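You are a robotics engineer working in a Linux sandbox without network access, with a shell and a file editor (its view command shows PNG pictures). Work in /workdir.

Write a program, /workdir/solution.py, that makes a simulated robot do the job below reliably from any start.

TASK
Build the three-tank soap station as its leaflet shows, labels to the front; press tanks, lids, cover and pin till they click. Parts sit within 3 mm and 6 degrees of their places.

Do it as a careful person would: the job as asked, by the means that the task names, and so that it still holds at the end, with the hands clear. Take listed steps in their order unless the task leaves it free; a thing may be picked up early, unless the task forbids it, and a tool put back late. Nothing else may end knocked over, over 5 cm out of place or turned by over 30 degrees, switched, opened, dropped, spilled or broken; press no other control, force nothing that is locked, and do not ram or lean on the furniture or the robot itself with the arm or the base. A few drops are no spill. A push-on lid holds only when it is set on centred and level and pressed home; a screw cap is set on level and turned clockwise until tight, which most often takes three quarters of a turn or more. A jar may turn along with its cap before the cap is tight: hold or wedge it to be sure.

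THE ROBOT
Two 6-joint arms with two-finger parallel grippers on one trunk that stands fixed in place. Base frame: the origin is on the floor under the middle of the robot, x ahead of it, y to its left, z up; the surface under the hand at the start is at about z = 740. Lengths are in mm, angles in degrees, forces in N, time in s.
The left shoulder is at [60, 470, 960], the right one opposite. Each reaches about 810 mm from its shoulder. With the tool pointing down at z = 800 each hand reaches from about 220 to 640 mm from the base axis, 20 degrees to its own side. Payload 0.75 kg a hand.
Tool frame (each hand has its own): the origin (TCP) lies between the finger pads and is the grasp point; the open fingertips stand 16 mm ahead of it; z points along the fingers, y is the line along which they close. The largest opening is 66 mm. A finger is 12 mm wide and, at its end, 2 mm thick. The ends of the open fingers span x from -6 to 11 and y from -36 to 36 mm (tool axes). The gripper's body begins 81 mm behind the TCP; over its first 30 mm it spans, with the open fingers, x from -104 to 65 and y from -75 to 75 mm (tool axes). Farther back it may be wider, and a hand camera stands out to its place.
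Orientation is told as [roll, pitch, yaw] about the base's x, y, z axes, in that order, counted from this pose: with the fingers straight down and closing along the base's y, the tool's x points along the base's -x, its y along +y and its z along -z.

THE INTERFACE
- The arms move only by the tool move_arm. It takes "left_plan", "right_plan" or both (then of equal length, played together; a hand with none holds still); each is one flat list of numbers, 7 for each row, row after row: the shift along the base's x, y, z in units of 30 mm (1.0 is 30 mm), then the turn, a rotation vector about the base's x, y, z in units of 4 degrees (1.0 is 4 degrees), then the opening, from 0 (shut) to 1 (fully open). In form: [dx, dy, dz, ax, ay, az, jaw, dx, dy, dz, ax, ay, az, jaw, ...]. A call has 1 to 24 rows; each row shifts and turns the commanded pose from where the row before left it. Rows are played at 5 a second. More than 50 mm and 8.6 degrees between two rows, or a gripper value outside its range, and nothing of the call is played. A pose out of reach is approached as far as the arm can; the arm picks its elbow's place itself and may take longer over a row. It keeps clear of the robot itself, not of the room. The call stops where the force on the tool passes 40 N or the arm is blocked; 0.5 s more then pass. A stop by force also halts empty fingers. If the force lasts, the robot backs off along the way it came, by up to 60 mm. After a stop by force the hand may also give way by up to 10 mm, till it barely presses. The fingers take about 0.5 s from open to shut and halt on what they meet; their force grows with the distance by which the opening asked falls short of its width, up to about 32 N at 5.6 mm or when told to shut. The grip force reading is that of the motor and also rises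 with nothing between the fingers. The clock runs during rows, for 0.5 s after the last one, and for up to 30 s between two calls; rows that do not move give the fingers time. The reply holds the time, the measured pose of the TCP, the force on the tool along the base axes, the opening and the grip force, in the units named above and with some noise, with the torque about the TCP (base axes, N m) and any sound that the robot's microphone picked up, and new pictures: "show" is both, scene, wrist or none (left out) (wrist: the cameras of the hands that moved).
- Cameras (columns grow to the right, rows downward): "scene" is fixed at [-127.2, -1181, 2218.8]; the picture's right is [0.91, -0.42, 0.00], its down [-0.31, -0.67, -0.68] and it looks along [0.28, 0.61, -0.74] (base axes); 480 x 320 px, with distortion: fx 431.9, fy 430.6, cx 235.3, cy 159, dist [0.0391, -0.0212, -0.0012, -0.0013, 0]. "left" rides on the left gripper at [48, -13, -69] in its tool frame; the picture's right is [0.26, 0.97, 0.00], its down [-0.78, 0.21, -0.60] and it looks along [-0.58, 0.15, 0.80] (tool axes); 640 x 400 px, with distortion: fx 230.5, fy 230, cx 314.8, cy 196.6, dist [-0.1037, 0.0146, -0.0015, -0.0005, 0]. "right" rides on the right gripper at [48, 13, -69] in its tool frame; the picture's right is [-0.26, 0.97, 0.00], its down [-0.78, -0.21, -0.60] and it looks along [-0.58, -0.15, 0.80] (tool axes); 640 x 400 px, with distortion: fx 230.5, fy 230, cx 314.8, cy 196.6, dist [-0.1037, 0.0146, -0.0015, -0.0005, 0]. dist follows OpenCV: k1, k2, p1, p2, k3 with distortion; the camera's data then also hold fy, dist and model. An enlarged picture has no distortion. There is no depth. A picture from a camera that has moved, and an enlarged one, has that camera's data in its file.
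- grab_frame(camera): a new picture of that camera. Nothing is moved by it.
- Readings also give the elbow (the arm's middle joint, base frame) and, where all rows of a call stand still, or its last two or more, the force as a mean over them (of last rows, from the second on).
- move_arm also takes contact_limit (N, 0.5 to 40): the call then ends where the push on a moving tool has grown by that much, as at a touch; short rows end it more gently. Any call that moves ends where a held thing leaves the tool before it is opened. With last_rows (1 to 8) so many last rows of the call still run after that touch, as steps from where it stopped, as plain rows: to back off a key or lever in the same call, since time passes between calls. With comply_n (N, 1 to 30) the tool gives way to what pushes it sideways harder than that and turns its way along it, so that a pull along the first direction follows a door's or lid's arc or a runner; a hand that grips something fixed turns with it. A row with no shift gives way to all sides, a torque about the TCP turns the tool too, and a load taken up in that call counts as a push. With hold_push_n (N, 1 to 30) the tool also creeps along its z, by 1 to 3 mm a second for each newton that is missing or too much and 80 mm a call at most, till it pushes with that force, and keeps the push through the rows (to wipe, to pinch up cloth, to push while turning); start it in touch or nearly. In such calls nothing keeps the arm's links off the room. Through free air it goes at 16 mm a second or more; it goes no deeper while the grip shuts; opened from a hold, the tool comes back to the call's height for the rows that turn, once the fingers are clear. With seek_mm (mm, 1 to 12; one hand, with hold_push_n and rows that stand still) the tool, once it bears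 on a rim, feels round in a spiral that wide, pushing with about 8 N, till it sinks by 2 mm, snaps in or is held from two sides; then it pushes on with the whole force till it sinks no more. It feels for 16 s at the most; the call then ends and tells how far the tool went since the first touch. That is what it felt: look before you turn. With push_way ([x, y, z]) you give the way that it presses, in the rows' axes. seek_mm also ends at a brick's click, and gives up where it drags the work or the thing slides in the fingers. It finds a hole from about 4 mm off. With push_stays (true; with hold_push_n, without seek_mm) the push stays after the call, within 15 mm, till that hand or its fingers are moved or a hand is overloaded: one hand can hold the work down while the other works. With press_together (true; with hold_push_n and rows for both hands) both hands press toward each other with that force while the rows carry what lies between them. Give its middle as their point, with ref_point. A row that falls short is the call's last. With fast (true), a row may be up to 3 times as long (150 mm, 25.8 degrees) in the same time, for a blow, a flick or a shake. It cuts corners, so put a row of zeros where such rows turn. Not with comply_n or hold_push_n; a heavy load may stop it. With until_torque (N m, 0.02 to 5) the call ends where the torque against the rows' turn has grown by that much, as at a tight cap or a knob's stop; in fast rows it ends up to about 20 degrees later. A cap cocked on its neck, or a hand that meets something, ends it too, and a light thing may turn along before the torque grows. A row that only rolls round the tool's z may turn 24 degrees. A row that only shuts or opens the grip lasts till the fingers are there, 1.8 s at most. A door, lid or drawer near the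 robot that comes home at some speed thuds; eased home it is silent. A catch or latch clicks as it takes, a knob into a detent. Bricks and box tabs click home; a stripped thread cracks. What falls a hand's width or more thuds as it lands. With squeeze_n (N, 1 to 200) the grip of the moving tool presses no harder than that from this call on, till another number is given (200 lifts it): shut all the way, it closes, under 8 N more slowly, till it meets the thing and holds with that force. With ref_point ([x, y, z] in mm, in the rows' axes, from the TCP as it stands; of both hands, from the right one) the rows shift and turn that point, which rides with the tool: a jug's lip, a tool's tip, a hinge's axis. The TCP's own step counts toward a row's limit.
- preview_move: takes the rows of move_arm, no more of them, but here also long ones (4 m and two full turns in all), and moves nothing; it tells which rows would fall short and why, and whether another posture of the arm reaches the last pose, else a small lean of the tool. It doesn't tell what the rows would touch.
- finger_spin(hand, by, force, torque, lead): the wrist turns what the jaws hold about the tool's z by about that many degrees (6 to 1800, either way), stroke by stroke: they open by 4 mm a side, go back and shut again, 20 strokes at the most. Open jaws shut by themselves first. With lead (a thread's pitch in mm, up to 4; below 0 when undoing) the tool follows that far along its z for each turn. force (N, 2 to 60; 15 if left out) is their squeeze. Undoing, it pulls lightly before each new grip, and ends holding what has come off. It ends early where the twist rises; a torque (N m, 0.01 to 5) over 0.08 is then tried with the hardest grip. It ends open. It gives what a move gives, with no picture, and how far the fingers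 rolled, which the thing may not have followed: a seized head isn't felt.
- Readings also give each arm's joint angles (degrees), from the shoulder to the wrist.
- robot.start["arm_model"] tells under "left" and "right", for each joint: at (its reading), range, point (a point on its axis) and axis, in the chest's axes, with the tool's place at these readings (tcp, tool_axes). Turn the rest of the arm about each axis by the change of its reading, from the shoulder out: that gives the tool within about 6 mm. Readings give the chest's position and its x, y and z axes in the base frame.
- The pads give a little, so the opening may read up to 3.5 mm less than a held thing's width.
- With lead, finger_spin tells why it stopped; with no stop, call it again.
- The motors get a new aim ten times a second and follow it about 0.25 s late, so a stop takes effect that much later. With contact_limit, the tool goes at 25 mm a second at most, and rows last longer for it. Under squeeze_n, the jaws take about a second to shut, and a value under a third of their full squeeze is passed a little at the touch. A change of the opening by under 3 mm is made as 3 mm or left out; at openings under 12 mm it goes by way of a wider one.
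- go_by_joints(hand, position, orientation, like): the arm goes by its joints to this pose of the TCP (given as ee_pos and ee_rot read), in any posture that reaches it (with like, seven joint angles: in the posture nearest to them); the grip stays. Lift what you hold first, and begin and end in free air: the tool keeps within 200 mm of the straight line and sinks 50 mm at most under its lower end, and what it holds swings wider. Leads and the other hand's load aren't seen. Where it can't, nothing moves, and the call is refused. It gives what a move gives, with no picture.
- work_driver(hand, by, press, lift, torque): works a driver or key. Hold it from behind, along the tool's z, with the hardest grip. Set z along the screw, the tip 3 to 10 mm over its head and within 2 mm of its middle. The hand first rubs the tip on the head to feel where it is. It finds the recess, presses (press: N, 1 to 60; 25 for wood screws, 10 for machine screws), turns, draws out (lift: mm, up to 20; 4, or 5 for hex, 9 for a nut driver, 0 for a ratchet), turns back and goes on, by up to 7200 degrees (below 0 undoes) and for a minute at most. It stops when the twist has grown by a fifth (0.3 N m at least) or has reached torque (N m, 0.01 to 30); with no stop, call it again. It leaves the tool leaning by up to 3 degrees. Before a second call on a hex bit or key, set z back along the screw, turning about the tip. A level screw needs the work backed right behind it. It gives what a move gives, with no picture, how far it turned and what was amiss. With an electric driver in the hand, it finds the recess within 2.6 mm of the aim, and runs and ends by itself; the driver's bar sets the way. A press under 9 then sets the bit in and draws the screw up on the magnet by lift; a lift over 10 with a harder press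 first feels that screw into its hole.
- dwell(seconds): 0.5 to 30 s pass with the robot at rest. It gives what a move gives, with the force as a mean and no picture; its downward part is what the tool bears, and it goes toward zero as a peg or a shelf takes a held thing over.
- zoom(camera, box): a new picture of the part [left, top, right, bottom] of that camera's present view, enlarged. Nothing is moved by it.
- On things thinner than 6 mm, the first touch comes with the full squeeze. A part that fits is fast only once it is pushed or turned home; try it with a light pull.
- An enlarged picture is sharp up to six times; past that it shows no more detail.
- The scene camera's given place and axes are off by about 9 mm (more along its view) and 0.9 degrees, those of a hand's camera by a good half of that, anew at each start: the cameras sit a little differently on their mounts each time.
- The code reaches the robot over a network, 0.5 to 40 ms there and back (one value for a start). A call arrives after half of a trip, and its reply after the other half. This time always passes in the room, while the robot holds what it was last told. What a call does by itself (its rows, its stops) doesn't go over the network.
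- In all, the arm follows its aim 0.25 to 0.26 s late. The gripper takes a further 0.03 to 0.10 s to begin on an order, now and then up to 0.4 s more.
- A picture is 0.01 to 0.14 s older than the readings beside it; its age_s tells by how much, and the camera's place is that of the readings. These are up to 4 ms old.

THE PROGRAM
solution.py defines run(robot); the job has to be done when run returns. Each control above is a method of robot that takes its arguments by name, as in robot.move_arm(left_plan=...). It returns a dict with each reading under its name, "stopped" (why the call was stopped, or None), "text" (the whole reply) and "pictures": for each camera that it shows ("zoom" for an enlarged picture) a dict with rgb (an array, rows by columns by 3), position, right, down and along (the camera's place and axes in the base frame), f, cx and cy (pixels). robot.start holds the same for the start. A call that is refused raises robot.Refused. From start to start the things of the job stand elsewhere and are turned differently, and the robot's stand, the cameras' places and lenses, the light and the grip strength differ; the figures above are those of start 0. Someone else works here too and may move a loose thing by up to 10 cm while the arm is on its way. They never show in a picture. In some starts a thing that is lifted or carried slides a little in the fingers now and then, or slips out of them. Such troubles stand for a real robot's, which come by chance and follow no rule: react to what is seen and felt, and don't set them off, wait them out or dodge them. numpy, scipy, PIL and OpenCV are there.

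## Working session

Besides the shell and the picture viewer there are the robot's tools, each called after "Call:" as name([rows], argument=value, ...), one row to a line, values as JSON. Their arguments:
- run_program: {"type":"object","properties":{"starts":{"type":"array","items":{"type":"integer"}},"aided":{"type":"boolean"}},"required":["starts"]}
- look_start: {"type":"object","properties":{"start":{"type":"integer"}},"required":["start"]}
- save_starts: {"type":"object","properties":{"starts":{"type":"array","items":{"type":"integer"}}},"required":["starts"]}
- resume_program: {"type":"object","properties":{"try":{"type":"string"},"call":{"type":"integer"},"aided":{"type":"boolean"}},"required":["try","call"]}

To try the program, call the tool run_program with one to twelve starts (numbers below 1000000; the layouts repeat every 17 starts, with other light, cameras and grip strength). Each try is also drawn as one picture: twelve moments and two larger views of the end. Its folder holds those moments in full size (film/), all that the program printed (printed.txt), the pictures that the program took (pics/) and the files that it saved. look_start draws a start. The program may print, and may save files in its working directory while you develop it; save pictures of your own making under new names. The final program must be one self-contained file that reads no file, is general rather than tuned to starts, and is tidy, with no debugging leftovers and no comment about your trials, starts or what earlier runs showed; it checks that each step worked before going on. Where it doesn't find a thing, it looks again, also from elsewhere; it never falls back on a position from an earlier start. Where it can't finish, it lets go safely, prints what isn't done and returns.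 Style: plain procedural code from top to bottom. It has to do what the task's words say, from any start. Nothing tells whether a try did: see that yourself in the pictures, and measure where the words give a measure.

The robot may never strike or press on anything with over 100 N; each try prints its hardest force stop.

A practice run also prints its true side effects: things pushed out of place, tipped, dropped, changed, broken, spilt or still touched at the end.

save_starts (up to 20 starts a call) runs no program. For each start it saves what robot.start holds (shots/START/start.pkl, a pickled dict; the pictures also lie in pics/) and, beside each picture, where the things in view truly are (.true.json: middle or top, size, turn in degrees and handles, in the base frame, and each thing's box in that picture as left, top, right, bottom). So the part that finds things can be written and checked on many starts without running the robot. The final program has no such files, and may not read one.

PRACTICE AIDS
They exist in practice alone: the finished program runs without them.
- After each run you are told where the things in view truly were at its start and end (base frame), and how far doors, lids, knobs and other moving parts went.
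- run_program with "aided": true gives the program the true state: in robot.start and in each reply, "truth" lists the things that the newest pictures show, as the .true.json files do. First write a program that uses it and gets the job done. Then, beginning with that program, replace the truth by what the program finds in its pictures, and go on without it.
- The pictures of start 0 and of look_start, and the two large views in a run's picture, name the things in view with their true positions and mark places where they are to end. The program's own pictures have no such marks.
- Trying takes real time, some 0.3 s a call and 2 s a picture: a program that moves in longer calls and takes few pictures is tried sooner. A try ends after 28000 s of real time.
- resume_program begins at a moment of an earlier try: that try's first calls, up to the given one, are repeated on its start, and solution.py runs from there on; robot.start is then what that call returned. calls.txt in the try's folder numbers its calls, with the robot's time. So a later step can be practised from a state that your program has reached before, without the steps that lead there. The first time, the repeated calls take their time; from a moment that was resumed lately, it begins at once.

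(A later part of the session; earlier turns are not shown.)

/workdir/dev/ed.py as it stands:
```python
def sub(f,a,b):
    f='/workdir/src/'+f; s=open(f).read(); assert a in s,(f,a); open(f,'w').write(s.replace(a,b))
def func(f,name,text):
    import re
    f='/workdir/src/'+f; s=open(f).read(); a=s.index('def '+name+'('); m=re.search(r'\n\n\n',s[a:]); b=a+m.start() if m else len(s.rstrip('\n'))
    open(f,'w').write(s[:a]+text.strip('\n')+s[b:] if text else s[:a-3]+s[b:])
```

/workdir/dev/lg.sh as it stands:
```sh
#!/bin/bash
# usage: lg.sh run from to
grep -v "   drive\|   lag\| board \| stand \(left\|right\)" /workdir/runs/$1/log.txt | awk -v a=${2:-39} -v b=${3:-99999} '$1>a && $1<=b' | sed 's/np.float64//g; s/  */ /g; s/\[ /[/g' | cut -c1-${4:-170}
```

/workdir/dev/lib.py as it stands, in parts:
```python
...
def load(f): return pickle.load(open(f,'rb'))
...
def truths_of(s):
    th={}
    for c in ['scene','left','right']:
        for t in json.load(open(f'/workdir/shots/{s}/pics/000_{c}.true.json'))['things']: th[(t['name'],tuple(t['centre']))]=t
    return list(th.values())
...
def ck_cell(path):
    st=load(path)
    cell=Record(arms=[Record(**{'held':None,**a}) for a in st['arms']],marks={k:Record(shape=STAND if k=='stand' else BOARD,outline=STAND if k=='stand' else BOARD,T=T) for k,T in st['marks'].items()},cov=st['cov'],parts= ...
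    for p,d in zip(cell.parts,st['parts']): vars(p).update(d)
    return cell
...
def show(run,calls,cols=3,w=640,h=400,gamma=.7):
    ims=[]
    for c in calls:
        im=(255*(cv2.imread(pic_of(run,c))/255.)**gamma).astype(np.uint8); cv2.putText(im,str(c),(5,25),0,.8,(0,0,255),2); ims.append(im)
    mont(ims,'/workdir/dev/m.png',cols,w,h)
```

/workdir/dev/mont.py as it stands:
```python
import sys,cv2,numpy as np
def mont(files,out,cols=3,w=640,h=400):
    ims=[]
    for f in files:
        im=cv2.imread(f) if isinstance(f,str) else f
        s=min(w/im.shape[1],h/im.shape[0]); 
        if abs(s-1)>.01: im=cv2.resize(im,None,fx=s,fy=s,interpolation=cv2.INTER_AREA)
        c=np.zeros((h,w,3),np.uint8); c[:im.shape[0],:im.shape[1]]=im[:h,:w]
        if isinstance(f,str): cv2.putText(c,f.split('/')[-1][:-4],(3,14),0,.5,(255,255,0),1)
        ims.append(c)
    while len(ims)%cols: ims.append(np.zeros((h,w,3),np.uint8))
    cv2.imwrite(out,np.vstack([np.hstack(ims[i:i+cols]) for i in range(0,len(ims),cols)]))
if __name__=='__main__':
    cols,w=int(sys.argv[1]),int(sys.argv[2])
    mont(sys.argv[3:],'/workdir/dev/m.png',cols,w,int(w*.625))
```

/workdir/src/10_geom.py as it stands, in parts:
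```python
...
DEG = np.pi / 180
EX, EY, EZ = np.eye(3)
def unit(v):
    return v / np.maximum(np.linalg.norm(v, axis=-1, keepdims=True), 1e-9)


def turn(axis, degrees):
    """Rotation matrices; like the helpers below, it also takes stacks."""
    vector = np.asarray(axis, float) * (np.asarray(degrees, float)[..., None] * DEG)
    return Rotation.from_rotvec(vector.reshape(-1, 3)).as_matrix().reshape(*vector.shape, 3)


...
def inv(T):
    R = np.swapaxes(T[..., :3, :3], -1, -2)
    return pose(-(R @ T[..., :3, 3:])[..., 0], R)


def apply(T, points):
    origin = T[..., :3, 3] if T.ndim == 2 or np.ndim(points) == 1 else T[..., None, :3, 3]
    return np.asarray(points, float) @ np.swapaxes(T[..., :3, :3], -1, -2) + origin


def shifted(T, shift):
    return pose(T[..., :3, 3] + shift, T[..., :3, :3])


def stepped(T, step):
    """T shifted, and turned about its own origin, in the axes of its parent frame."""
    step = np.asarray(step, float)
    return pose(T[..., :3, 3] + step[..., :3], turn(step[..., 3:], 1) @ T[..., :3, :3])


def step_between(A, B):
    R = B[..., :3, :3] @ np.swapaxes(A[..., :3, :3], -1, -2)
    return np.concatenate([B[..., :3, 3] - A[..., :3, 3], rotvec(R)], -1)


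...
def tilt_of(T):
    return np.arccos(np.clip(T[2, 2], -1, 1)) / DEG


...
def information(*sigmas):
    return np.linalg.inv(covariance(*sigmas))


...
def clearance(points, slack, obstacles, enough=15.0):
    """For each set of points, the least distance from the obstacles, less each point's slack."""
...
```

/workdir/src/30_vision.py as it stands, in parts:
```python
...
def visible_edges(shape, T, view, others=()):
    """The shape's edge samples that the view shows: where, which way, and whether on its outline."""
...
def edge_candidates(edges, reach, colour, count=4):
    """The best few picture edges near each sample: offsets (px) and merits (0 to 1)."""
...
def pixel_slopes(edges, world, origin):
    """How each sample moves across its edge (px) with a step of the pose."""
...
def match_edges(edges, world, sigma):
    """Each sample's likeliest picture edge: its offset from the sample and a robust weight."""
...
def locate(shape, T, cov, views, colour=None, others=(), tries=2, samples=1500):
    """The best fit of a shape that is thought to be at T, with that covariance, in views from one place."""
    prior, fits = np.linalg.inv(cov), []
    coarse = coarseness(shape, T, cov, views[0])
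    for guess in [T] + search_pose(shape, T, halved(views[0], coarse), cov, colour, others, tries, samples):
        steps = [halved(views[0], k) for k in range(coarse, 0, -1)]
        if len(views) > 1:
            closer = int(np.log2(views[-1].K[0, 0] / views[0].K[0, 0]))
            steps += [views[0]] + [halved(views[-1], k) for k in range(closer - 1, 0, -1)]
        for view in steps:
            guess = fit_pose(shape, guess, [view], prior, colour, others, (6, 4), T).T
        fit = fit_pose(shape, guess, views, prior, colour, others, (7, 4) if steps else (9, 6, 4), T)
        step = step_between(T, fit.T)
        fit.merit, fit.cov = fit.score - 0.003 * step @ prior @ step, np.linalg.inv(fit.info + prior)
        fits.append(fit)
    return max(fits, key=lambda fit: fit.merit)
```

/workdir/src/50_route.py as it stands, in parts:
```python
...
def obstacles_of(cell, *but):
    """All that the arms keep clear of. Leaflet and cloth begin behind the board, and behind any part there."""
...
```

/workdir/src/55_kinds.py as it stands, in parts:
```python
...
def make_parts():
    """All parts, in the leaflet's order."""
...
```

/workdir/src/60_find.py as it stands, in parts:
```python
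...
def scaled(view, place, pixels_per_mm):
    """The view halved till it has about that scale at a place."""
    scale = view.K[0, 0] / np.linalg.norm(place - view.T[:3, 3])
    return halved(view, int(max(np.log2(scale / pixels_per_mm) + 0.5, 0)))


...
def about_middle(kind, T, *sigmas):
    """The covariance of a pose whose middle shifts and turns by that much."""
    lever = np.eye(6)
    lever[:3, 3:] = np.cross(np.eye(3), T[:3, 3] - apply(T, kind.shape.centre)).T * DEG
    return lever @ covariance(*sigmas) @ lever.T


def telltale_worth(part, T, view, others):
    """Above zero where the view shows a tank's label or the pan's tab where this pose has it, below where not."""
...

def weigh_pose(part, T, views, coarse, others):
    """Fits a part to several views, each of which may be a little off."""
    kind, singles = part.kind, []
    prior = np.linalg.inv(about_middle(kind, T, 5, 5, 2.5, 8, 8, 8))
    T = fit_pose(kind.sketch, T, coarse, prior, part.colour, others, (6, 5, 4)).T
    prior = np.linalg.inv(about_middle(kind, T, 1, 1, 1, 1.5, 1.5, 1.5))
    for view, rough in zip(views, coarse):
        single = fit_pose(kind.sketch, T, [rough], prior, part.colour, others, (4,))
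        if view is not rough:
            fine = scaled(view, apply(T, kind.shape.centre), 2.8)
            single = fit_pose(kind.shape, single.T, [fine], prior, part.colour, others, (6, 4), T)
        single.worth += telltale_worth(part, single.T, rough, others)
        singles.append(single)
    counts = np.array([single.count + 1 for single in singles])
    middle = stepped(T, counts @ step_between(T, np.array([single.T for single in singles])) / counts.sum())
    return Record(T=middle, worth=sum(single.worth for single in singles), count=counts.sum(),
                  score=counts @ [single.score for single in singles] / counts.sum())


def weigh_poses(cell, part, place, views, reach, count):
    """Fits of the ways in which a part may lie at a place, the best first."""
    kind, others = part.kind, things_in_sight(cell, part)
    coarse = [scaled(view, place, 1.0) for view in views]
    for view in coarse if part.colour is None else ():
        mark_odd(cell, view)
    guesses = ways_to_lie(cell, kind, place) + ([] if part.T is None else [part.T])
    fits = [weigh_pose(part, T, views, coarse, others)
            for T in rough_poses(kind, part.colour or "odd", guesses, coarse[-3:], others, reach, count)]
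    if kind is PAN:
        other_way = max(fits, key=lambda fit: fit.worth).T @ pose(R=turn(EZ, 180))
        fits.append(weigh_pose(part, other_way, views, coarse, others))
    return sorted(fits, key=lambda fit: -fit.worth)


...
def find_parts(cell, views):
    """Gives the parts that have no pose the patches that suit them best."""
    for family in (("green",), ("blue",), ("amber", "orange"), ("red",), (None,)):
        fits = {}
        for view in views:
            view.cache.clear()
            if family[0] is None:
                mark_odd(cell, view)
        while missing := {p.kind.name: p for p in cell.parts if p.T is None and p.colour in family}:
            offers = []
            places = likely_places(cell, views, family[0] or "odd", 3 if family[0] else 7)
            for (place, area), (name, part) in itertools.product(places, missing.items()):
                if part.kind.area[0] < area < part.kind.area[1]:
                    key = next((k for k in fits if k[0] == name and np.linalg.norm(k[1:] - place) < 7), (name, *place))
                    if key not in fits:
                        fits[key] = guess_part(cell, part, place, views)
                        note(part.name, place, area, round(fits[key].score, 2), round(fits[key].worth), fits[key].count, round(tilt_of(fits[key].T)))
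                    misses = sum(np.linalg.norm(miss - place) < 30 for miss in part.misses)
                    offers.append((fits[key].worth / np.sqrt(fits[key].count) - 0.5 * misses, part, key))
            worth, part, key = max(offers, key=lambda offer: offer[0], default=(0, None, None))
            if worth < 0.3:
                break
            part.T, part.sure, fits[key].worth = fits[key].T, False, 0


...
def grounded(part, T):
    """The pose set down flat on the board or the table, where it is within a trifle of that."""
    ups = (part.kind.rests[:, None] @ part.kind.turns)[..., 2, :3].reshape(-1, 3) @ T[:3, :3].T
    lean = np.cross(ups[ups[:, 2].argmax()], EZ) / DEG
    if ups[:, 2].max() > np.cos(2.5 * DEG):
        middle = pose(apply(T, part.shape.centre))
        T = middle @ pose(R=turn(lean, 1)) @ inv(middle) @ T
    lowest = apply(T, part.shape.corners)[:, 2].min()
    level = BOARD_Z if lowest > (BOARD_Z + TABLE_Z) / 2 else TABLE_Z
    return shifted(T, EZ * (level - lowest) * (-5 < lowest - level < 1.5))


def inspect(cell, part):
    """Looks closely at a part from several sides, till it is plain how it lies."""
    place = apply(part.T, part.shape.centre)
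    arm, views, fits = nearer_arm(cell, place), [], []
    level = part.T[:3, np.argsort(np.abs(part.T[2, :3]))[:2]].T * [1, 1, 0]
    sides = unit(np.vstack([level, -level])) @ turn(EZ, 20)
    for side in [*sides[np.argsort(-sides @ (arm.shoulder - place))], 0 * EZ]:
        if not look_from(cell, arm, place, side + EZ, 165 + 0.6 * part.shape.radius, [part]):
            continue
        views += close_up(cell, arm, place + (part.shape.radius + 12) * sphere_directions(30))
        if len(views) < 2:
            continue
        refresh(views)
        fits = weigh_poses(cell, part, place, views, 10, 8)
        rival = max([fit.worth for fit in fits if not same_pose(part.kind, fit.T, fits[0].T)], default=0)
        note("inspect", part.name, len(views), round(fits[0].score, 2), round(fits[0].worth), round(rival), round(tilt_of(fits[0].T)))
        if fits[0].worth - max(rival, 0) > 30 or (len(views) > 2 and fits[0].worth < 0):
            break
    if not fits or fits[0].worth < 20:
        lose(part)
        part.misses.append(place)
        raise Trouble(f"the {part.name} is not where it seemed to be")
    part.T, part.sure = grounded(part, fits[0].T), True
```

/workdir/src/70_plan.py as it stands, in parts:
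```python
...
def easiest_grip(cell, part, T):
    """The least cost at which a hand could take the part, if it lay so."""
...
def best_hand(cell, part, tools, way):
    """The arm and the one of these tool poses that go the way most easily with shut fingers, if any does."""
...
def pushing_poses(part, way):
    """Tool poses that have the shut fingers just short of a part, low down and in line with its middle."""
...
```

```bash
cd /workdir; cat > dev/e1.py <<'EOF'
exec(open('/workdir/dev/ed.py').read())
func('30_vision.py','fit_pose','''
def pull_of_edges(sets, T, sigma, slop):
    """The normal equations that draw the samples onto their picture edges, and how much of them match."""
    H, g, total = np.zeros((6, 6)), np.zeros(6), 0.0
    for edges in sets:
        world = apply(T, edges.points)
        miss, weight = match_edges(edges, world, sigma)
        J = pixel_slopes(edges, world, T[:3, 3])
        noise = max(0.5, sigma / 3) ** 2 + (slop * edges.view.K[0, 0] / edges.depth) ** 2
        share = weight * min(1.0, 60 / len(weight)) / noise
        H, g, total = H + J.T @ (J * share[:, None]), g + J.T @ (share * miss), total + weight.sum()
    return H, g, total


def fit_pose(shape, T, views, prior, colour=None, others=(), reaches=(12, 6, 4), anchor=None):
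    """Refines a pose on the views' edges, held toward the anchor by the prior's information.
    The score is that of the closest match; the pose then allows for the shape's slop."""
    anchor = T if anchor is None else anchor
    result = Record(T=T, matched=T, info=np.zeros((6, 6)), score=0.0, count=0, worth=0.0)
    for reach in reaches:
        sets = [e for e in (visible_edges(shape, T, v, others) for v in views) if len(e.index) > 3]
        count = sum(len(e.index) for e in sets)
        if count < 12:
            return result
        for edges in sets:
            edges.offsets, edges.merits = edge_candidates(edges, reach + 1, colour)
        for sigma in np.array([0.6, 0.45, 0.3, 0.25]) * reach:
            H, g, _ = pull_of_edges(sets, T, sigma, 0.0)
            T = stepped(T, np.linalg.solve(H + prior, g + prior @ step_between(T, anchor)))
    H, g, total = pull_of_edges(sets, T, sigma, shape.slop)
    chance = sum(np.sum(np.where(edges.outer | (colour is None), 0.24, 0.12)) for edges in sets)
    return Record(T=stepped(T, np.linalg.solve(H + prior, g + prior @ step_between(T, anchor))), matched=T, info=H,
                  score=total / count, count=count, worth=total - chance)
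''')
sub('30_vision.py',"(6, 4), T).T\n","(6, 4), T).matched\n")
func('60_find.py','weigh_pose','''
def weigh_pose(part, T, views, coarse, others):
    """Fits a part to several views, each of which may be a little off. The rank also counts label or tab."""
    kind, singles, telltale = part.kind, [], 0.0
    prior = np.linalg.inv(about_middle(kind, T, 5, 5, 2.5, 8, 8, 8))
    T = fit_pose(kind.sketch, T, coarse, prior, part.colour, others, (6, 5, 4)).T
    prior = np.linalg.inv(about_middle(kind, T, 1, 1, 1, 1.5, 1.5, 1.5))
    for view, rough in zip(views, coarse):
        single = fit_pose(kind.sketch, T, [rough], prior, part.colour, others, (4,))
        if view is not rough:
            fine = scaled(view, apply(T, kind.shape.centre), 2.8)
            single = fit_pose(kind.shape, single.matched, [fine], prior, part.colour, others, (6, 4), T)
        telltale += telltale_worth(part, single.T, rough, others)
        singles.append(single)
    counts, worth = np.array([single.count + 1 for single in singles]), sum(single.worth for single in singles)
    middle = stepped(T, counts @ step_between(T, np.array([single.T for single in singles])) / counts.sum())
    return Record(T=middle, worth=worth, rank=worth + min(telltale, 2 * max(worth, 0)), count=counts.sum(),
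                  score=counts @ [single.score for single in singles] / counts.sum())
''')
sub('60_find.py',"other_way = max(fits, key=lambda fit: fit.worth)","other_way = max(fits, key=lambda fit: fit.rank)")
sub('60_find.py',"return sorted(fits, key=lambda fit: -fit.worth)","return sorted(fits, key=lambda fit: -fit.rank)")
sub('60_find.py',"rival = max([fit.worth for","rival = max([fit.rank for")
sub('60_find.py',"if fits[0].worth - max(rival, 0) > 30 or (len(views) > 2 and fits[0].worth < 0):","if fits[0].rank - max(rival, 0) > 30 or fits[0].worth < 10 * (len(views) - 3):")
sub('60_find.py',"round(fits[0].worth), round(rival)","round(fits[0].worth), round(fits[0].rank), round(rival)")
sub('60_find.py',"if not fits or fits[0].worth < 20:","if not fits or fits[0].worth < 12 + 0.03 * fits[0].count:")
sub('60_find.py',"np.cos(2.5 * DEG):","np.cos(max(2.5, 170 / part.shape.radius) * DEG):")
EOF
python3 dev/e1.py; cat dev/t_find.py; ls runs | head -80; ls runs/024_start4 | head -40
```

```text
exec(open('/workdir/dev/lib.py').read())
args=sys.argv[1:]; verbose='-v' in args; show='-s' in args
if not verbose: note=lambda *a:None
for run in [a for a in args if a[0]!='-']:
    s=int(run.split('start')[1].strip('/'))%17; cell,views=survey_cell(run); t=time.time(); find_parts(cell,views); t=time.time()-t
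    th=truths_of(s); off=cell.marks['stand'].T[:3,3]-(np.array([x for x in th if x['name']=='tank stand'][0]['centre'])-[0,0,100]); out=[]
    for p in cell.parts:
        if p.T is None: out.append(p.name+' MISSING'); continue
        c=apply(p.T,p.shape.centre)-off; cs=[x for x in th if x['name']==('pump unit' if p.kind is PUMP else p.name)]
        if not cs: out.append(p.name+' notruth'); continue
        x=min(cs,key=lambda x:np.linalg.norm(x['centre']-c)); d=np.linalg.norm(x['centre']-c); dt=tilt_of(p.T)-x['tilt']
        dy=(np.arctan2(p.T[1,0],p.T[0,0])/DEG-x['yaw']-90+180/len(p.kind.turns))%(360/len(p.kind.turns))-180/len(p.kind.turns) if x['tilt']<45 and p.kind is not PUMP else 0
        if d>4 or abs(dt)>7 or abs(dy)>7: out.append('%s d%.0f tilt %.0f/%d yaw%.0f'%(p.name,d,tilt_of(p.T),x['tilt'],dy))
    print(run,'%.0fs'%t,'; '.join(out),flush=True)
    pickle.dump([p.T for p in cell.parts],open(run+'/poses.pkl','wb'))
    if show: mont([draw(v,[(p.kind.sketch,p.T) for p in cell.parts if p.T is not None],gamma=.7) for v in views],'dev/m.png',3,640,400)
002_start1
003_start1
004_start1
005_start1
006_start2
007_start11
008_start7
009_start1
009_start11
009_start8
010_start1
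011_start1
012_start11
012_start3
013_start3
014_start1
014_start3
014_start4
014_start9
015_start0
015_start8
016_start0
017_start0
018_start0
019_start0
020_start1
020_start16
020_start3
020_start4
021_start1
021_start16
021_start3
021_start4
022_start0
023_start0
024_start1
024_start16
024_start3
024_start4
024_start6
calls.txt
ck_0051.pkl
ck_0129.pkl
ck_0146.pkl
ck_0201.pkl
ck_0252.pkl
ck_0268.pkl
ck_0324.pkl
ck_0367.pkl
ck_0377.pkl
ck_0417.pkl
ck_0428.pkl
ck_0451.pkl
ck_0473.pkl
ck_0496.pkl
ck_0609.pkl
ck_0615.pkl
ck_0659.pkl
ck_0669.pkl
ck_0675.pkl
ck_0681.pkl
ck_0691.pkl
film
film.png
log.txt
pics
printed.txt
solution.py
```

```bash
cd /workdir; cat > dev/e1.py <<'EOF'
exec(open('/workdir/dev/ed.py').read())
sub('60_find.py',"offers.append((fits[key].worth / np.sqrt","offers.append((fits[key].rank / np.sqrt")
sub('60_find.py',"part.T, part.sure, fits[key].worth = fits[key].T, False, 0","part.T, part.sure, fits[key].rank = fits[key].T, False, 0")
EOF
python3 dev/e1.py; ls runs/*/data.pkl; export OMP_NUM_THREADS=1 OPENBLAS_NUM_THREADS=1; dev/lg.sh 024_start4 470 700 130
```

```text
runs/013_start3/data.pkl
runs/014_start1/data.pkl
runs/014_start3/data.pkl
runs/014_start4/data.pkl
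runs/014_start9/data.pkl
473 inspect blue push plate 3 0.14 -32 -68 92
473 TROUBLE the blue push plate is not where it seemed to be
473 CHECKPOINT orange push plate
484 blue push plate [427.8 -71.3 756. ] 2000 0.43 46 202 90
484 blue push plate [696.1 151.5 756. ] 864 0.15 -6 192 4
484 blue push plate [682.1 -79.7 756. ] 384 0.09 -13 137 91
490 inspect orange push plate 2 0.5 122 46 90
490 plan orange push plate [('left', (44.0), 120, 0), ('left', (44.0), 160, 0), ('right', (44.0), 150, 0)]
496 vanished orange push plate
496 TROUBLE something has been moved
496 CHECKPOINT green push plate
507 orange push plate [370.5 -62.7 756. ] 1472 0.51 32 108 91
507 orange push plate [693.8 -45.4 756. ] 768 0.18 -1 121 14
507 orange push plate [698. 166.3 756. ] 640 0.15 -6 155 10
517 inspect green push plate 2 0.31 68 -4 89
517 plan green push plate [('left', (44.0), 170, 90), ('left', (44.0), 140, 0), ('right', (44.0), 160, 0)]
522 take green push plate 0.42 224 [-2.8 -0. -0.3 0.1 -0. 0.2]
522 truth green push plate [2. -0.7 -0.5] tilt 90.0 90 yaw -0.7 off [0.5 -2.1 0. ]
528 at grip [1.8 -1.6 3.6 -0.4 -0.4 -0.3]
529 width 42.9 44.0
530 push 1.0 [-0.4 0.5 0.9 0. -0. 0.2] [6.4 -5.9 -0.4] 42.9
532 load green push plate 0.31 215 [-0.3 -0.2 -0. -0. 0.1 0.2] 0.39 [-0.2 -0.5 -0. 0.1 0.3 0.7] SLID
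532 truth green push plate [1.3 -1.5 -0.6] tilt 89.7 90 yaw -0.4 off [0.5 -2.1 0. ]
535 load green push plate 0.39 214 [-0. -0.1 0.1 0. 0.2 0.1] 0.4 [0. -0.1 0.1 0. 0.5 0.1] 
535 truth green push plate [3.7 -2.1 -0.3] tilt 89.0 89 yaw -0.7 off [0.5 -2.1 0. ]
540 push 1.0 [0.1 -0.8 -1.3 -0.2 -0.1 -0.2] [1.8 -2.7 4.6] 42.9
540 put [-0. 0.8 -0.3 0.2 0.1 0.2]
544 plan green push plate [('left', (44.0), 140, 0), ('right', (44.0), 160, 0)]
549 take green push plate 0.53 161 [-0.1 -0.3 0.3 -0.1 -0.1 -0.1]
549 truth green push plate [4. -2.1 -0. ] tilt 90.1 90 yaw -0.7 off [0.5 -2. 0. ]
551 at grip [0.1 -0.7 0.3 -0.1 0.3 0.3]
552 width 43.2 44.0
553 push 1.0 [0.1 0.7 0.4 0.3 0.1 0.1] [3.6 -1.2 -2. ] 43.2
555 load green push plate 0.33 148 [0.1 0. -0.1 -0.1 -0.2 0.1] 0.49 [-0.2 0.1 -0. -0.3 -0.7 0.4] SLID
555 truth green push plate [3.4 -2.9 0.9] tilt 91.1 90 yaw -0.6 off [0.5 -2. 0. ]
559 load green push plate 0.35 148 [0.2 0. 0.4 0. 0.3 -0.1] 0.36 [0. 0.2 0.9 -0.1 0.4 -0.2] 
559 truth green push plate [1.1 0.9 -1.5] tilt 0.4 1 yaw -0.4 off [0.5 -2.1 0. ]
565 push 1.0 [0.3 0. -0.3 -0.2 0.1 0.2] [-1. 1.3 -0.4] 43.2
565 put [-0.3 0.1 -1.2 0.2 -0.1 -0.2]
569 plan green push plate [('right', (44.0), 160, 0)]
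576 take green push plate 0.54 161 [-0.8 1.5 0. 0.1 -0. -0. ]
576 truth green push plate [1.5 2.6 0. ] tilt 0.1 0 yaw -0.6 off [0.4 -2.2 0. ]
578 at grip [0.1 0. 0.3 0.2 -0. 0. ]
579 width 43.2 44.0
580 push 1.0 [0.8 0.9 2.5 0.2 -0.3 0.3] [1.3 2.2 -1.4] 43.2
582 load green push plate 0.37 159 [-1.2 -0.1 -0.1 -0. -0.3 0.1] 0.5 [-1.4 -0.4 0.5 0.2 0.6 0.3] SLID
582 truth green push plate [1.8 2.6 -0.1] tilt 0.8 1 yaw -0.2 off [0.4 -2.2 0. ]
586 load green push plate 0.44 317 [0.1 0.1 0.1 -0.1 -0.3 0.1] 0.45 [0.1 0.3 -0. -0.5 -0.6 0. ] 
586 truth green push plate [2. 1.1 -0.5] tilt 0.5 0 yaw -0.8 off [0.5 -2.2 0. ]
589 load green push plate 0.46 319 [1.3 0.2 0.8 -0.2 0.7 0.1] 0.47 [1.3 0.2 1. -0.3 1.2 0.1] 
589 truth green push plate [1. 0.5 -0.6] tilt 1.4 2 yaw -0.6 off [0.5 -2.2 0. ]
593 above [0.5 0.6 0.1 0.3 0.1 0.2]
594 push 1.5 [-0.5 -0.7 -7.4 -0.1 0.5 0.1] [-4.1 -2. 9. ] 43.2
595 push 4.0 [-0.5 -0.7 -7.3 -0.2 0.5 0.1] [-2.4 0. 12.7] 43.2
597 above [0.4 -0.1 -0.7 -0.1 -0. -0.1]
598 push 1.5 [0.5 0.3 -0.4 0.1 -0. -0.1] [-2.4 -2.4 -1.4] 43.2
599 push 1.0 [0.5 0.2 -2.8 -0.1 -0.1 0.1] [-1.7 -2.9 0. ] 43.2
600 push 2.0 [-0.2 -0.3 -2.3 -0.2 0.1 0.1] [0.1 0.5 1.1] 43.2
609 seat green push plate 0.45 396 100 [2. -0.2 -0.8 -0. -3.5 0.3] [-0.9 -0.2 0.7]
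609 truth green push plate [0.4 -0.1 -0.1] tilt 3.5 4 yaw -0.2 off [0.2 -2.1 0. ]
609 CHECKPOINT blue push plate
615 inspect blue push plate 2 0.37 67 -2 90
615 TROUBLE no grip takes the blue push plate to its seat
615 CHECKPOINT orange push plate
621 inspect orange push plate 2 0.47 107 55 91
621 plan orange push plate [('right', (44.0), 110, 0)]
626 take orange push plate 0.82 106 [0.9 0.7 -0.5 -0. 0. 0.7]
626 truth orange push plate [0.7 1.1 -0.8] tilt 90.0 90 yaw -0.9 off [0.5 -1.8 0. ]
631 at grip [-0.8 0.5 -0. 0.2 0.2 0.2]
632 width 43.2 44.0
633 push 1.0 [0.2 0.5 0.1 0.2 -0.2 -0.2] [-2.3 -3.3 -0.8] 43.2
635 load orange push plate 0.65 106 [0.9 -0.3 -1.1 0.2 0.3 -0.2] 0.79 [1.2 -0.4 -1.7 0.3 1. -0.2] SLID
635 truth orange push plate [0.9 1.3 0. ] tilt 90.9 90 yaw -0.4 off [0.5 -1.8 0. ]
640 load orange push plate 0.6 212 [-0. -0.2 1. 0.2 -0. 0. ] 0.67 [-0.1 -0.3 1.2 1.3 0.2 0.5] 
640 truth orange push plate [1.1 0.4 0.4] tilt 0.3 1 yaw -0.7 off [0.6 -1.9 0. ]
643 load orange push plate 0.62 212 [0.1 -0.2 1. 0.2 -0. -0. ] 0.67 [0. -0.3 1.2 1.2 0.3 0.4] 
643 truth orange push plate [0.7 0. -0.4] tilt 0.2 1 yaw -0.4 off [0.7 -1.9 0. ]
647 above [-0.3 -0.4 -0.7 -0.2 -0. 0.1]
648 push 1.5 [-0.3 0.5 0.1 0. 0.1 0.1] [1.3 0.4 -1.5] 43.2
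649 push 1.0 [-0.9 0.5 -0.9 -0.1 -0. 0.2] [1.5 -0.2 -0.5] 43.2
650 push 2.0 [-0.8 0.6 -0.8 -0.2 0. 0.1] [3.5 0.3 0.2] 43.2
659 seat orange push plate 0.41 396 83 [1.7 -0.1 -0.8 0.1 -3.1 0.2] [-0.8 -0.2 0.6]
659 truth orange push plate [-0.4 -0.1 -0.2] tilt 3.1 4 yaw -0.2 off [1. -1.9 0. ]
659 CHECKPOINT blue push plate
666 inspect blue push plate 2 0.36 65 41 90
669 inspect blue push plate 3 0.4 122 62 90
669 TROUBLE no grip takes the blue push plate to its seat
669 CHECKPOINT blue push plate
675 inspect blue push plate 2 0.32 49 -16 89
675 TROUBLE no grip takes the blue push plate to its seat
675 CHECKPOINT blue push plate
681 inspect blue push plate 2 0.34 54 -14 90
681 TROUBLE no grip takes the blue push plate to its seat
681 CHECKPOINT blue push plate
687 inspect blue push plate 2 0.33 50 10 89
687 TROUBLE no grip takes the blue push plate to its seat
691 CHECKPOINT end
```

```bash
cd /workdir; export OMP_NUM_THREADS=1 OPENBLAS_NUM_THREADS=1; (python3 dev/t_find.py runs/013_start3 runs/014_start1 runs/014_start3 runs/014_start4 runs/014_start9 &) ; cat > dev/t1.py <<'EOF'
exec(open('/workdir/dev/lib.py').read())
cell=ck_cell('runs/024_start4/ck_0669.pkl')
S=cell.marks['stand'].T; print(S[:3,3])
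for p in cell.parts:
    if p.T is not None and not p.done: print(p.name, apply(inv(S)@p.T,p.shape.centre), round(tilt_of(p.T)))
p=[p for p in cell.parts if p.name=='blue push plate'][0]; print(inv(S)@p.T)
t=time.time(); print('easiest',easiest_grip(cell,p,p.T),time.time()-t)
points, obstacles = apply(shifted(p.T, 2 * EZ), p.kind.points), obstacles_of(cell, p)
for length, angle in itertools.product((12, 24, 45), range(0, 360, 30)):
    shift = turn(EZ, angle) @ EX * length
    free = clearance(points + np.linspace(0 * shift, shift, 6)[:, None], 0.0, obstacles)
    if free.min() > min(free[0], 1) - 0.5:
        pp=pushing_poses(p, unit(shift)); stroke = shift + 4 * unit(shift)
        print(length,angle,free.min().round(1),round(easiest_grip(cell,p,shifted(p.T,shift)),0),len(pp),best_hand(cell,p,pp,np.array([40 * EZ, 0 * EZ, stroke])) is not None)
show('runs/024_start4',[663,666,669],3)
EOF
python3 dev/t1.py; sleep 60
```

```text
[ 495.96 -151.93  750.  ]
blue push plate [-69.68  79.21   9.75] 90
lotion tank [  80.21 -164.59   22.3 ] 90
soap tank [  94.93 -369.76   45.95] 0
gel tank [  95.38 -279.32   45.94] 0
lotion lid [ -27.44 -349.34    7.22] 1
soap lid [ -20.47 -279.29    7.37] 0
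gel lid [-195.89   -0.81    0.66] 14
top cover [-125.02 -304.97   22.01] 1
lock pin [-119.68  -58.99    5.78] 99
[[ -0.     0.54   0.84 -84.79]
 [ -0.     0.84  -0.54  89.  ]
 [ -1.    -0.    -0.     9.7 ]
 [  0.     0.     0.     1.  ]]
easiest 16.652936034892203 0.5492489337921143
12 90 2.0 23.0 394 True
12 120 2.0 16.0 396 False
12 150 2.0 13.0 405 False
12 180 2.0 13.0 404 False
12 210 2.0 13.0 403 False
12 240 2.0 14.0 405 True
12 270 2.0 26.0 405 True
24 90 2.0 17.0 394 True
24 120 2.0 14.0 396 False
24 150 2.0 12.0 405 False
24 180 2.0 11.0 404 False
24 210 2.0 12.0 403 False
24 240 2.0 13.0 405 True
24 270 2.0 29.0 405 True
45 90 2.0 25.0 394 True
45 120 2.0 12.0 396 False
45 150 2.0 10.0 405 False
45 180 2.0 9.0 404 False
45 210 2.0 10.0 403 False
45 240 2.0 12.0 405 TrueTraceback (most recent call last):
  File "/workdir/dev/t_find.py", line 5, in <module>
    s=int(run.split('start')[1].strip('/'))%17; cell,views=survey_cell(run); t=time.time(); find_parts(cell,views); t=time.time()-t
                                                           ~~~~~~~~~~~^^^^^
  File "<string>", line 79, in survey_cell
ValueError: too many values to unpack (expected 4)
Traceback (most recent call last):
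  File "/workdir/dev/t1.py", line 15, in <module>
    show('runs/024_start4',[663,666,669],3)
    ~~~~^^^^^^^^^^^^^^^^^^^^^^^^^^^^^^^^^^^
  File "<string>", line 111, in show
  File "<string>", line 107, in pic_of
KeyError: 663
```

View /workdir/dev/m.png

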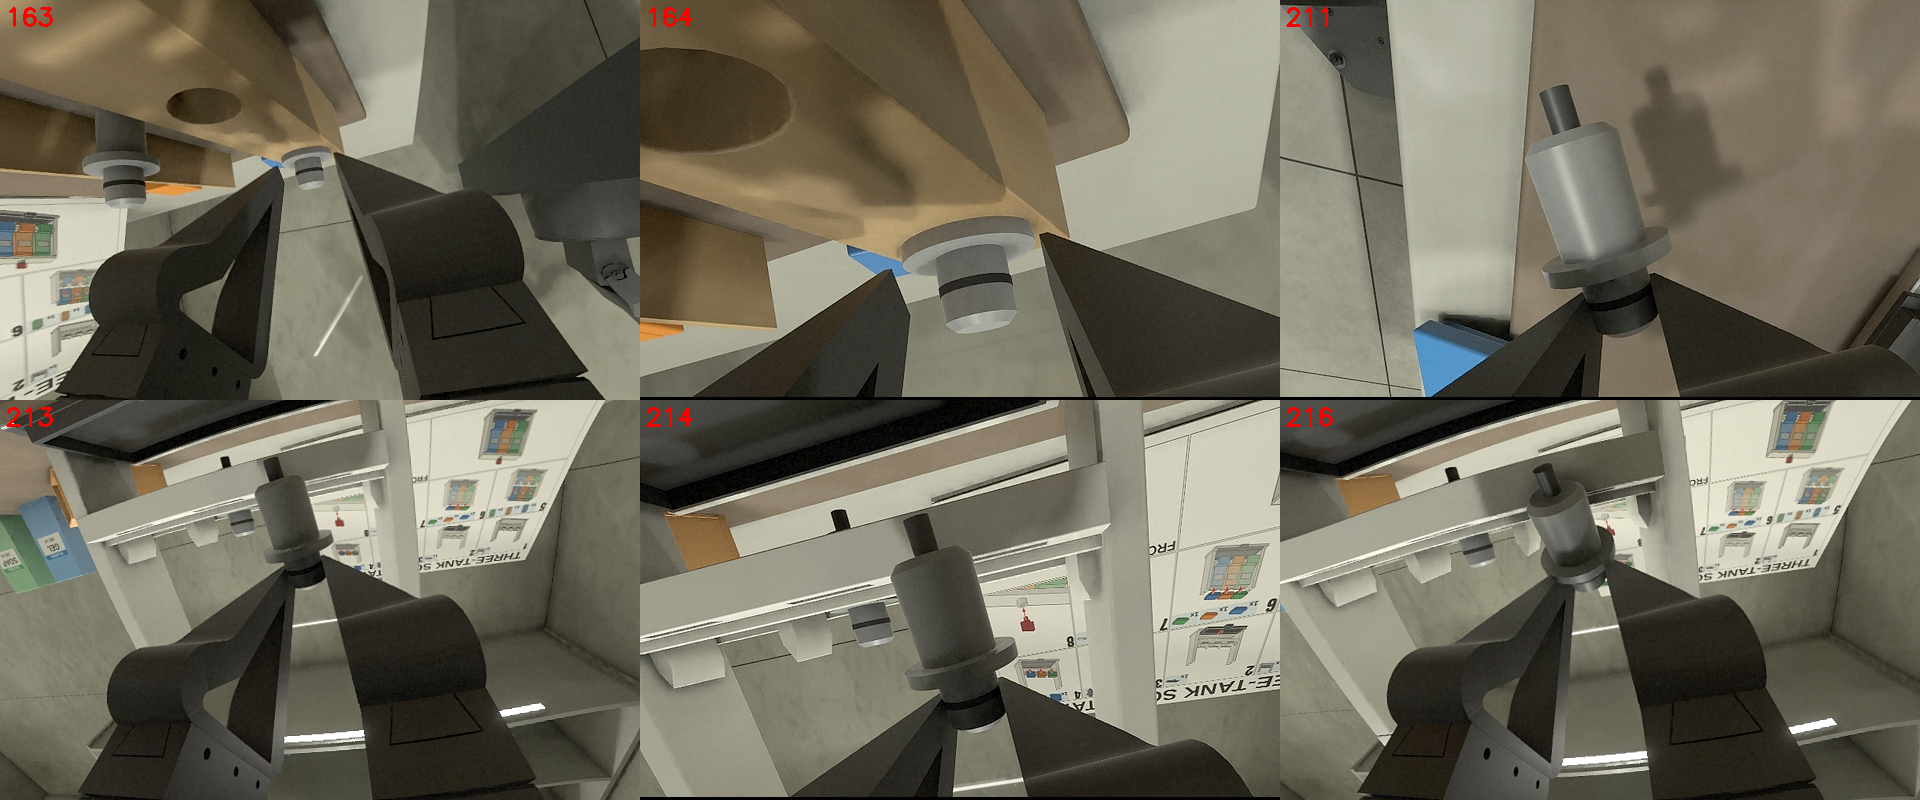

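```bash
cd /workdir; export OMP_NUM_THREADS=1 OPENBLAS_NUM_THREADS=1; cat > dev/t1.py <<'EOF'
exec(open('/workdir/dev/lib.py').read())
for run in sorted(glob.glob('runs/02[0-4]_start*')):
    prev={}
    for ck in sorted(glob.glob(run+'/ck_*.pkl')):
        st=load(ck); S=st['marks']['board']
        for p,k in zip(st['parts'],make_parts()):
            if p['T'] is None or p['fitted']: continue
            T=inv(S)@p['T']; c=apply(T,k.shape.centre)
            if p['name'] in prev:
                T0,c0=prev[p['name']]
                if np.linalg.norm(c-c0)>12: print(run[5:],ck[-8:-4],p['name'],c0.round(),c.round(),'d',round(np.linalg.norm(c-c0)),'rot',step_between(T0,T)[3:].round(),'tilt',round(tilt_of(T0)),round(tilt_of(T)))
            prev[p['name']]=T,c
EOF
python3 dev/t1.py
```

```text
021_start1 0164 drip pan [ 86. 289.   3.] [ 58. 183.   7.] d 110 rot [  4.  -4. 100.] tilt 5 1
021_start16 0155 drip pan [ 85. 290.   5.] [-148.   59.    1.] d 328 rot [ -4.  -1. 180.] tilt 1 3
021_start16 0181 drip pan [-148.   59.    1.] [-154.   48.    7.] d 14 rot [-0.  2.  0.] tilt 3 0
021_start16 0196 drip pan [-154.   48.    7.] [-152.   36.    6.] d 13 rot [-0. -0. -0.] tilt 0 1
021_start3 0126 drip pan [ 64. 290.   7.] [ 57. 348.   8.] d 59 rot [ -0.  -0. -60.] tilt 0 0
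021_start4 0113 orange push plate [-21. 316.  18.] [  8. 384.   9.] d 74 rot [-18. -92.  -6.] tilt 2 95
021_start4 0189 soap pump [-150.  353.   28.] [-159.  105.   13.] d 248 rot [ 45.  67. -47.] tilt 2 77
021_start4 0247 soap pump [-159.  105.   13.] [56. 58. 72.] d 228 rot [-49. -61.  37.] tilt 77 1
021_start4 0385 soap pump [56. 58. 72.] [106.  47.  97.] d 56 rot [ -0.  -2. -16.] tilt 1 2
021_start4 0457 soap pump [106.  47.  97.] [-60.  96.  13.] d 192 rot [-104.   22.  128.] tilt 2 77
021_start4 0501 soap pump [-60.  96.  13.] [ 170. -113.    3.] d 311 rot [-22.  29. -88.] tilt 77 85
024_start1 0943 top cover [-130. -278.   23.] [  -5. -332.   40.] d 137 rot [ -5.  24. -42.] tilt 0 24
024_start1 1002 top cover [  -5. -332.   40.] [  -6. -174.   17.] d 160 rot [-44. -29. -50.] tilt 24 28
024_start16 0079 drip pan [ 64. 290.   8.] [ 73. 281.  11.] d 13 rot [-178.   -2.    9.] tilt 0 174
024_start3 0188 lotion pump [-89. 220.  13.] [-159.   42.   13.] d 191 rot [ -6.   8. -66.] tilt 76 77
024_start3 0248 soap pump [-109.  357.   27.] [11. 60. 94.] d 327 rot [-1. -2. -1.] tilt 0 2
024_start4 0367 orange push plate [-20. 319.  18.] [-150.  123.   18.] d 235 rot [ -3.   4. -73.] tilt 4 0
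024_start4 0417 blue push plate [-93. 440.  -3.] [-87.  96.  18.] d 344 rot [-105.   55.  112.] tilt 92 0
024_start4 0451 orange push plate [-150.  123.   18.] [-155.  147.    9.] d 26 rot [-87. -15.  -1.] tilt 0 89
024_start4 0473 green push plate [-20. 185.  10.] [-19. 225.   9.] d 40 rot [-2.  1. -4.] tilt 90 92
024_start4 0496 blue push plate [-87.  96.  18.] [-69.  80.   9.] d 26 rot [54. 73.  7.] tilt 0 90
024_start4 0609 orange push plate [-155.  147.    9.] [-132.   88.   10.] d 64 rot [-3.  1.  9.] tilt 89 91
024_start6 0092 gel lid [-140.   -6.    9.] [ -60. -246.    8.] d 252 rot [-0. -0. 95.] tilt 0 0
024_start6 0135 drip pan [ 29. 286.   8.] [-114.    6.    8.] d 315 rot [ -0.  -0. 180.] tilt 0 0
```

```bash
cd /workdir; export OMP_NUM_THREADS=1 OPENBLAS_NUM_THREADS=1; cat > dev/t1.py <<'EOF'
exec(open('/workdir/dev/lib.py').read())
for s in range(17):
    th=truths_of(s); S=np.array([t for t in th if t['name']=='tank stand'][0]['centre'])-[0,0,100]
    print(s,[(t['name'][0],(np.array(t['centre'])-S).round().astype(int).tolist(),t['tilt'],round(t['yaw'])) for t in th if 'plate' in t['name']])
EOF
python3 dev/t1.py; dev/lg.sh 024_start4 324 475 130 | grep -v truth
```

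```text
0 [('g', [-62, 153, 21], 7, 71), ('o', [-62, 360, 22], 1, -90), ('b', [-27, 270, 18], 0, 157)]
1 [('g', [-79, 118, 18], 0, -16), ('o', [-26, 341, 18], 0, 148), ('b', [-34, 253, 18], 0, 77)]
2 [('g', [-62, 200, 22], 1, -90), ('o', [-62, 360, 22], 1, -90), ('b', [-147, 416, 18], 0, -176)]
3 [('g', [-3, 159, 18], 0, -79), ('o', [-62, 360, 22], 1, -90), ('b', [-175, 403, 18], 0, -148)]
4 [('g', [-23, 185, 10], 90, 126), ('o', [-21, 318, 18], 0, 82), ('b', [-94, 439, 0], 90, 75)]
5 [('g', [-26, 204, 18], 0, -69), ('o', [-23, 315, 18], 0, -87), ('b', [-103, 203, 18], 0, 121)]
6 [('g', [-37, 154, 18], 0, -104), ('o', [-62, 360, 22], 1, -90), ('b', [41, 472, 0], 90, -22)]
7 [('g', [-34, 171, 19], 3, 24), ('o', [-62, 360, 22], 1, -90), ('b', [132, 265, 18], 0, -64)]
8 [('g', [-22, 184, 10], 90, 124), ('o', [-30, 368, 18], 0, 129), ('b', [0, 424, 8], 0, -174)]
9 [('g', [-70, 151, 18], 0, -15), ('o', [-30, 368, 18], 0, 52), ('b', [-21, 218, 18], 0, 16)]
10 [('g', [-78, 157, 20], 6, 18), ('o', [-29, 337, 18], 0, 142), ('b', [-50, 475, 0], 90, 19)]
11 [('g', [12, 155, 18], 0, -79), ('o', [-9, 313, 18], 0, -84), ('b', [-36, 470, 0], 90, 18)]
12 [('g', [-90, 24, 18], 0, -178), ('o', [-62, 360, 22], 1, -90), ('b', [-18, 471, 0], 90, -17)]
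13 [('g', [15, 156, 18], 0, -37), ('o', [-13, 335, 18], 0, 95), ('b', [-30, 220, 18], 0, 109)]
14 [('g', [-50, 149, 20], 6, 112), ('o', [-62, 360, 22], 1, -90), ('b', [-62, 280, 22], 1, -90)]
15 [('g', [-92, 79, 18], 0, 105), ('o', [-62, 360, 22], 1, -90), ('b', [-131, 439, 13], 14, 122)]
16 [('g', [-58, 158, 21], 8, 89), ('o', [-62, 360, 22], 1, -90), ('b', [183, 228, 0], 90, -80)]
333 inspect orange push plate 2 0.38 94 1 0
333 plan orange push plate [('left', (44.0), 160, 0), ('right', (44.0), 140, 0)]
340 take orange push plate 0.76 84 [-1.4 -1.9 -0.5 0.1 -0.1 0.2]
344 at grip [0.5 -0.1 0.1 -0.3 -0.2 0.4]
345 width 43.2 44.0
346 push 1.0 [-0.4 -0.1 1.2 -0.1 0.1 0.3] [1.5 -1.1 -2.3] 43.2
348 load orange push plate 0.36 137 [1.2 -0. 0.8 -0. 0.1 0.1] 0.48 [1.2 -0. 0.8 0.1 0. 0.5] SLID
353 load orange push plate 0.29 137 [-0.3 -0.1 0.6 -0. -0.1 0.2] 0.61 [-2.1 -0.2 4.8 0.8 0.3 -0. ] SLID
356 push 1.0 [0.7 -1.9 -0.4 -0.5 -0.1 0.3] [-1.6 0.9 1.9] 42.9
356 put [-0.8 2.2 -1.1 0.5 0.1 -0.3]
360 plan orange push plate [('right', (44.0), 140, 0)]
367 take orange push plate 0.03 161 [-0.7 -0.1 -0. 0. -0. 0.1]
367 TROUBLE the orange push plate does not lie as it did
367 CHECKPOINT green push plate
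377 inspect green push plate 2 0.35 86 -11 90
377 CHECKPOINT blue push plate
383 inspect blue push plate 2 0.44 93 61 92
383 plan blue push plate [('left', (44.0), 130, 0), ('right', (44.0), 160, 0)]
389 take blue push plate 0.56 161 [0.7 0.4 -0.3 -0.1 0. 0.3]
394 at grip [0.3 -0.6 0.3 -0.2 0.1 -0. ]
395 width 43.2 44.0
396 push 1.0 [0.1 -0. 2.2 -0. 0.1 0.1] [-0.5 0.8 -2.6] 43.2
398 load blue push plate 0.47 161 [-0.4 0. 0.4 -0.1 0.1 0. ] 0.59 [-0.7 0.1 0.8 -0.1 -0. 0.3] SLID
404 load blue push plate 0.49 161 [0.2 0. 0.2 -0. -0. 0. ] 0.49 [0.2 0.1 0.3 -0.1 -0.1 -0. ] 
406 push 1.0 [-0.7 0.7 -2.6 0.3 0.3 -0. ] [0.6 -2.2 -0.4] 43.2
406 put [0.9 -0.9 1.3 -0.3 -0.3 0. ]
410 plan blue push plate [('right', (44.0), 160, 0)]
417 take blue push plate 0.0 84 [0. 0. 0. -0. -0. -0.]
417 TROUBLE the blue push plate does not lie as it did
417 CHECKPOINT orange push plate
424 inspect orange push plate 2 0.07 -46 -47 49
428 inspect orange push plate 3 0.08 -68 -85 85
428 TROUBLE the orange push plate is not where it seemed to be
428 CHECKPOINT green push plate
438 orange push plate [341.6 -1.6 756. ] 2352 0.47 40 151 89
438 orange push plate [698.3 171.9 756. ] 784 0.06 -10 63 90
438 nudge green push plate left [0. 49. 0.] 23.26
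449 nudged [0.3 -3.9 1. -0.2 0. -0.1] [6.6 -6.9 -1.2]
451 CHECKPOINT blue push plate
462 green push plate [478.1 73.7 756. ] 2160 0.35 53 303 92
462 green push plate [706.7 -1. 756. ] 304 0.11 -19 292 76
462 green push plate [690.7 177.3 756. ] 688 0.13 -11 171 87
470 inspect blue push plate 2 0.15 -17 -26 91
473 inspect blue push plate 3 0.14 -32 -68 92
473 TROUBLE the blue push plate is not where it seemed to be
473 CHECKPOINT orange push plate
```

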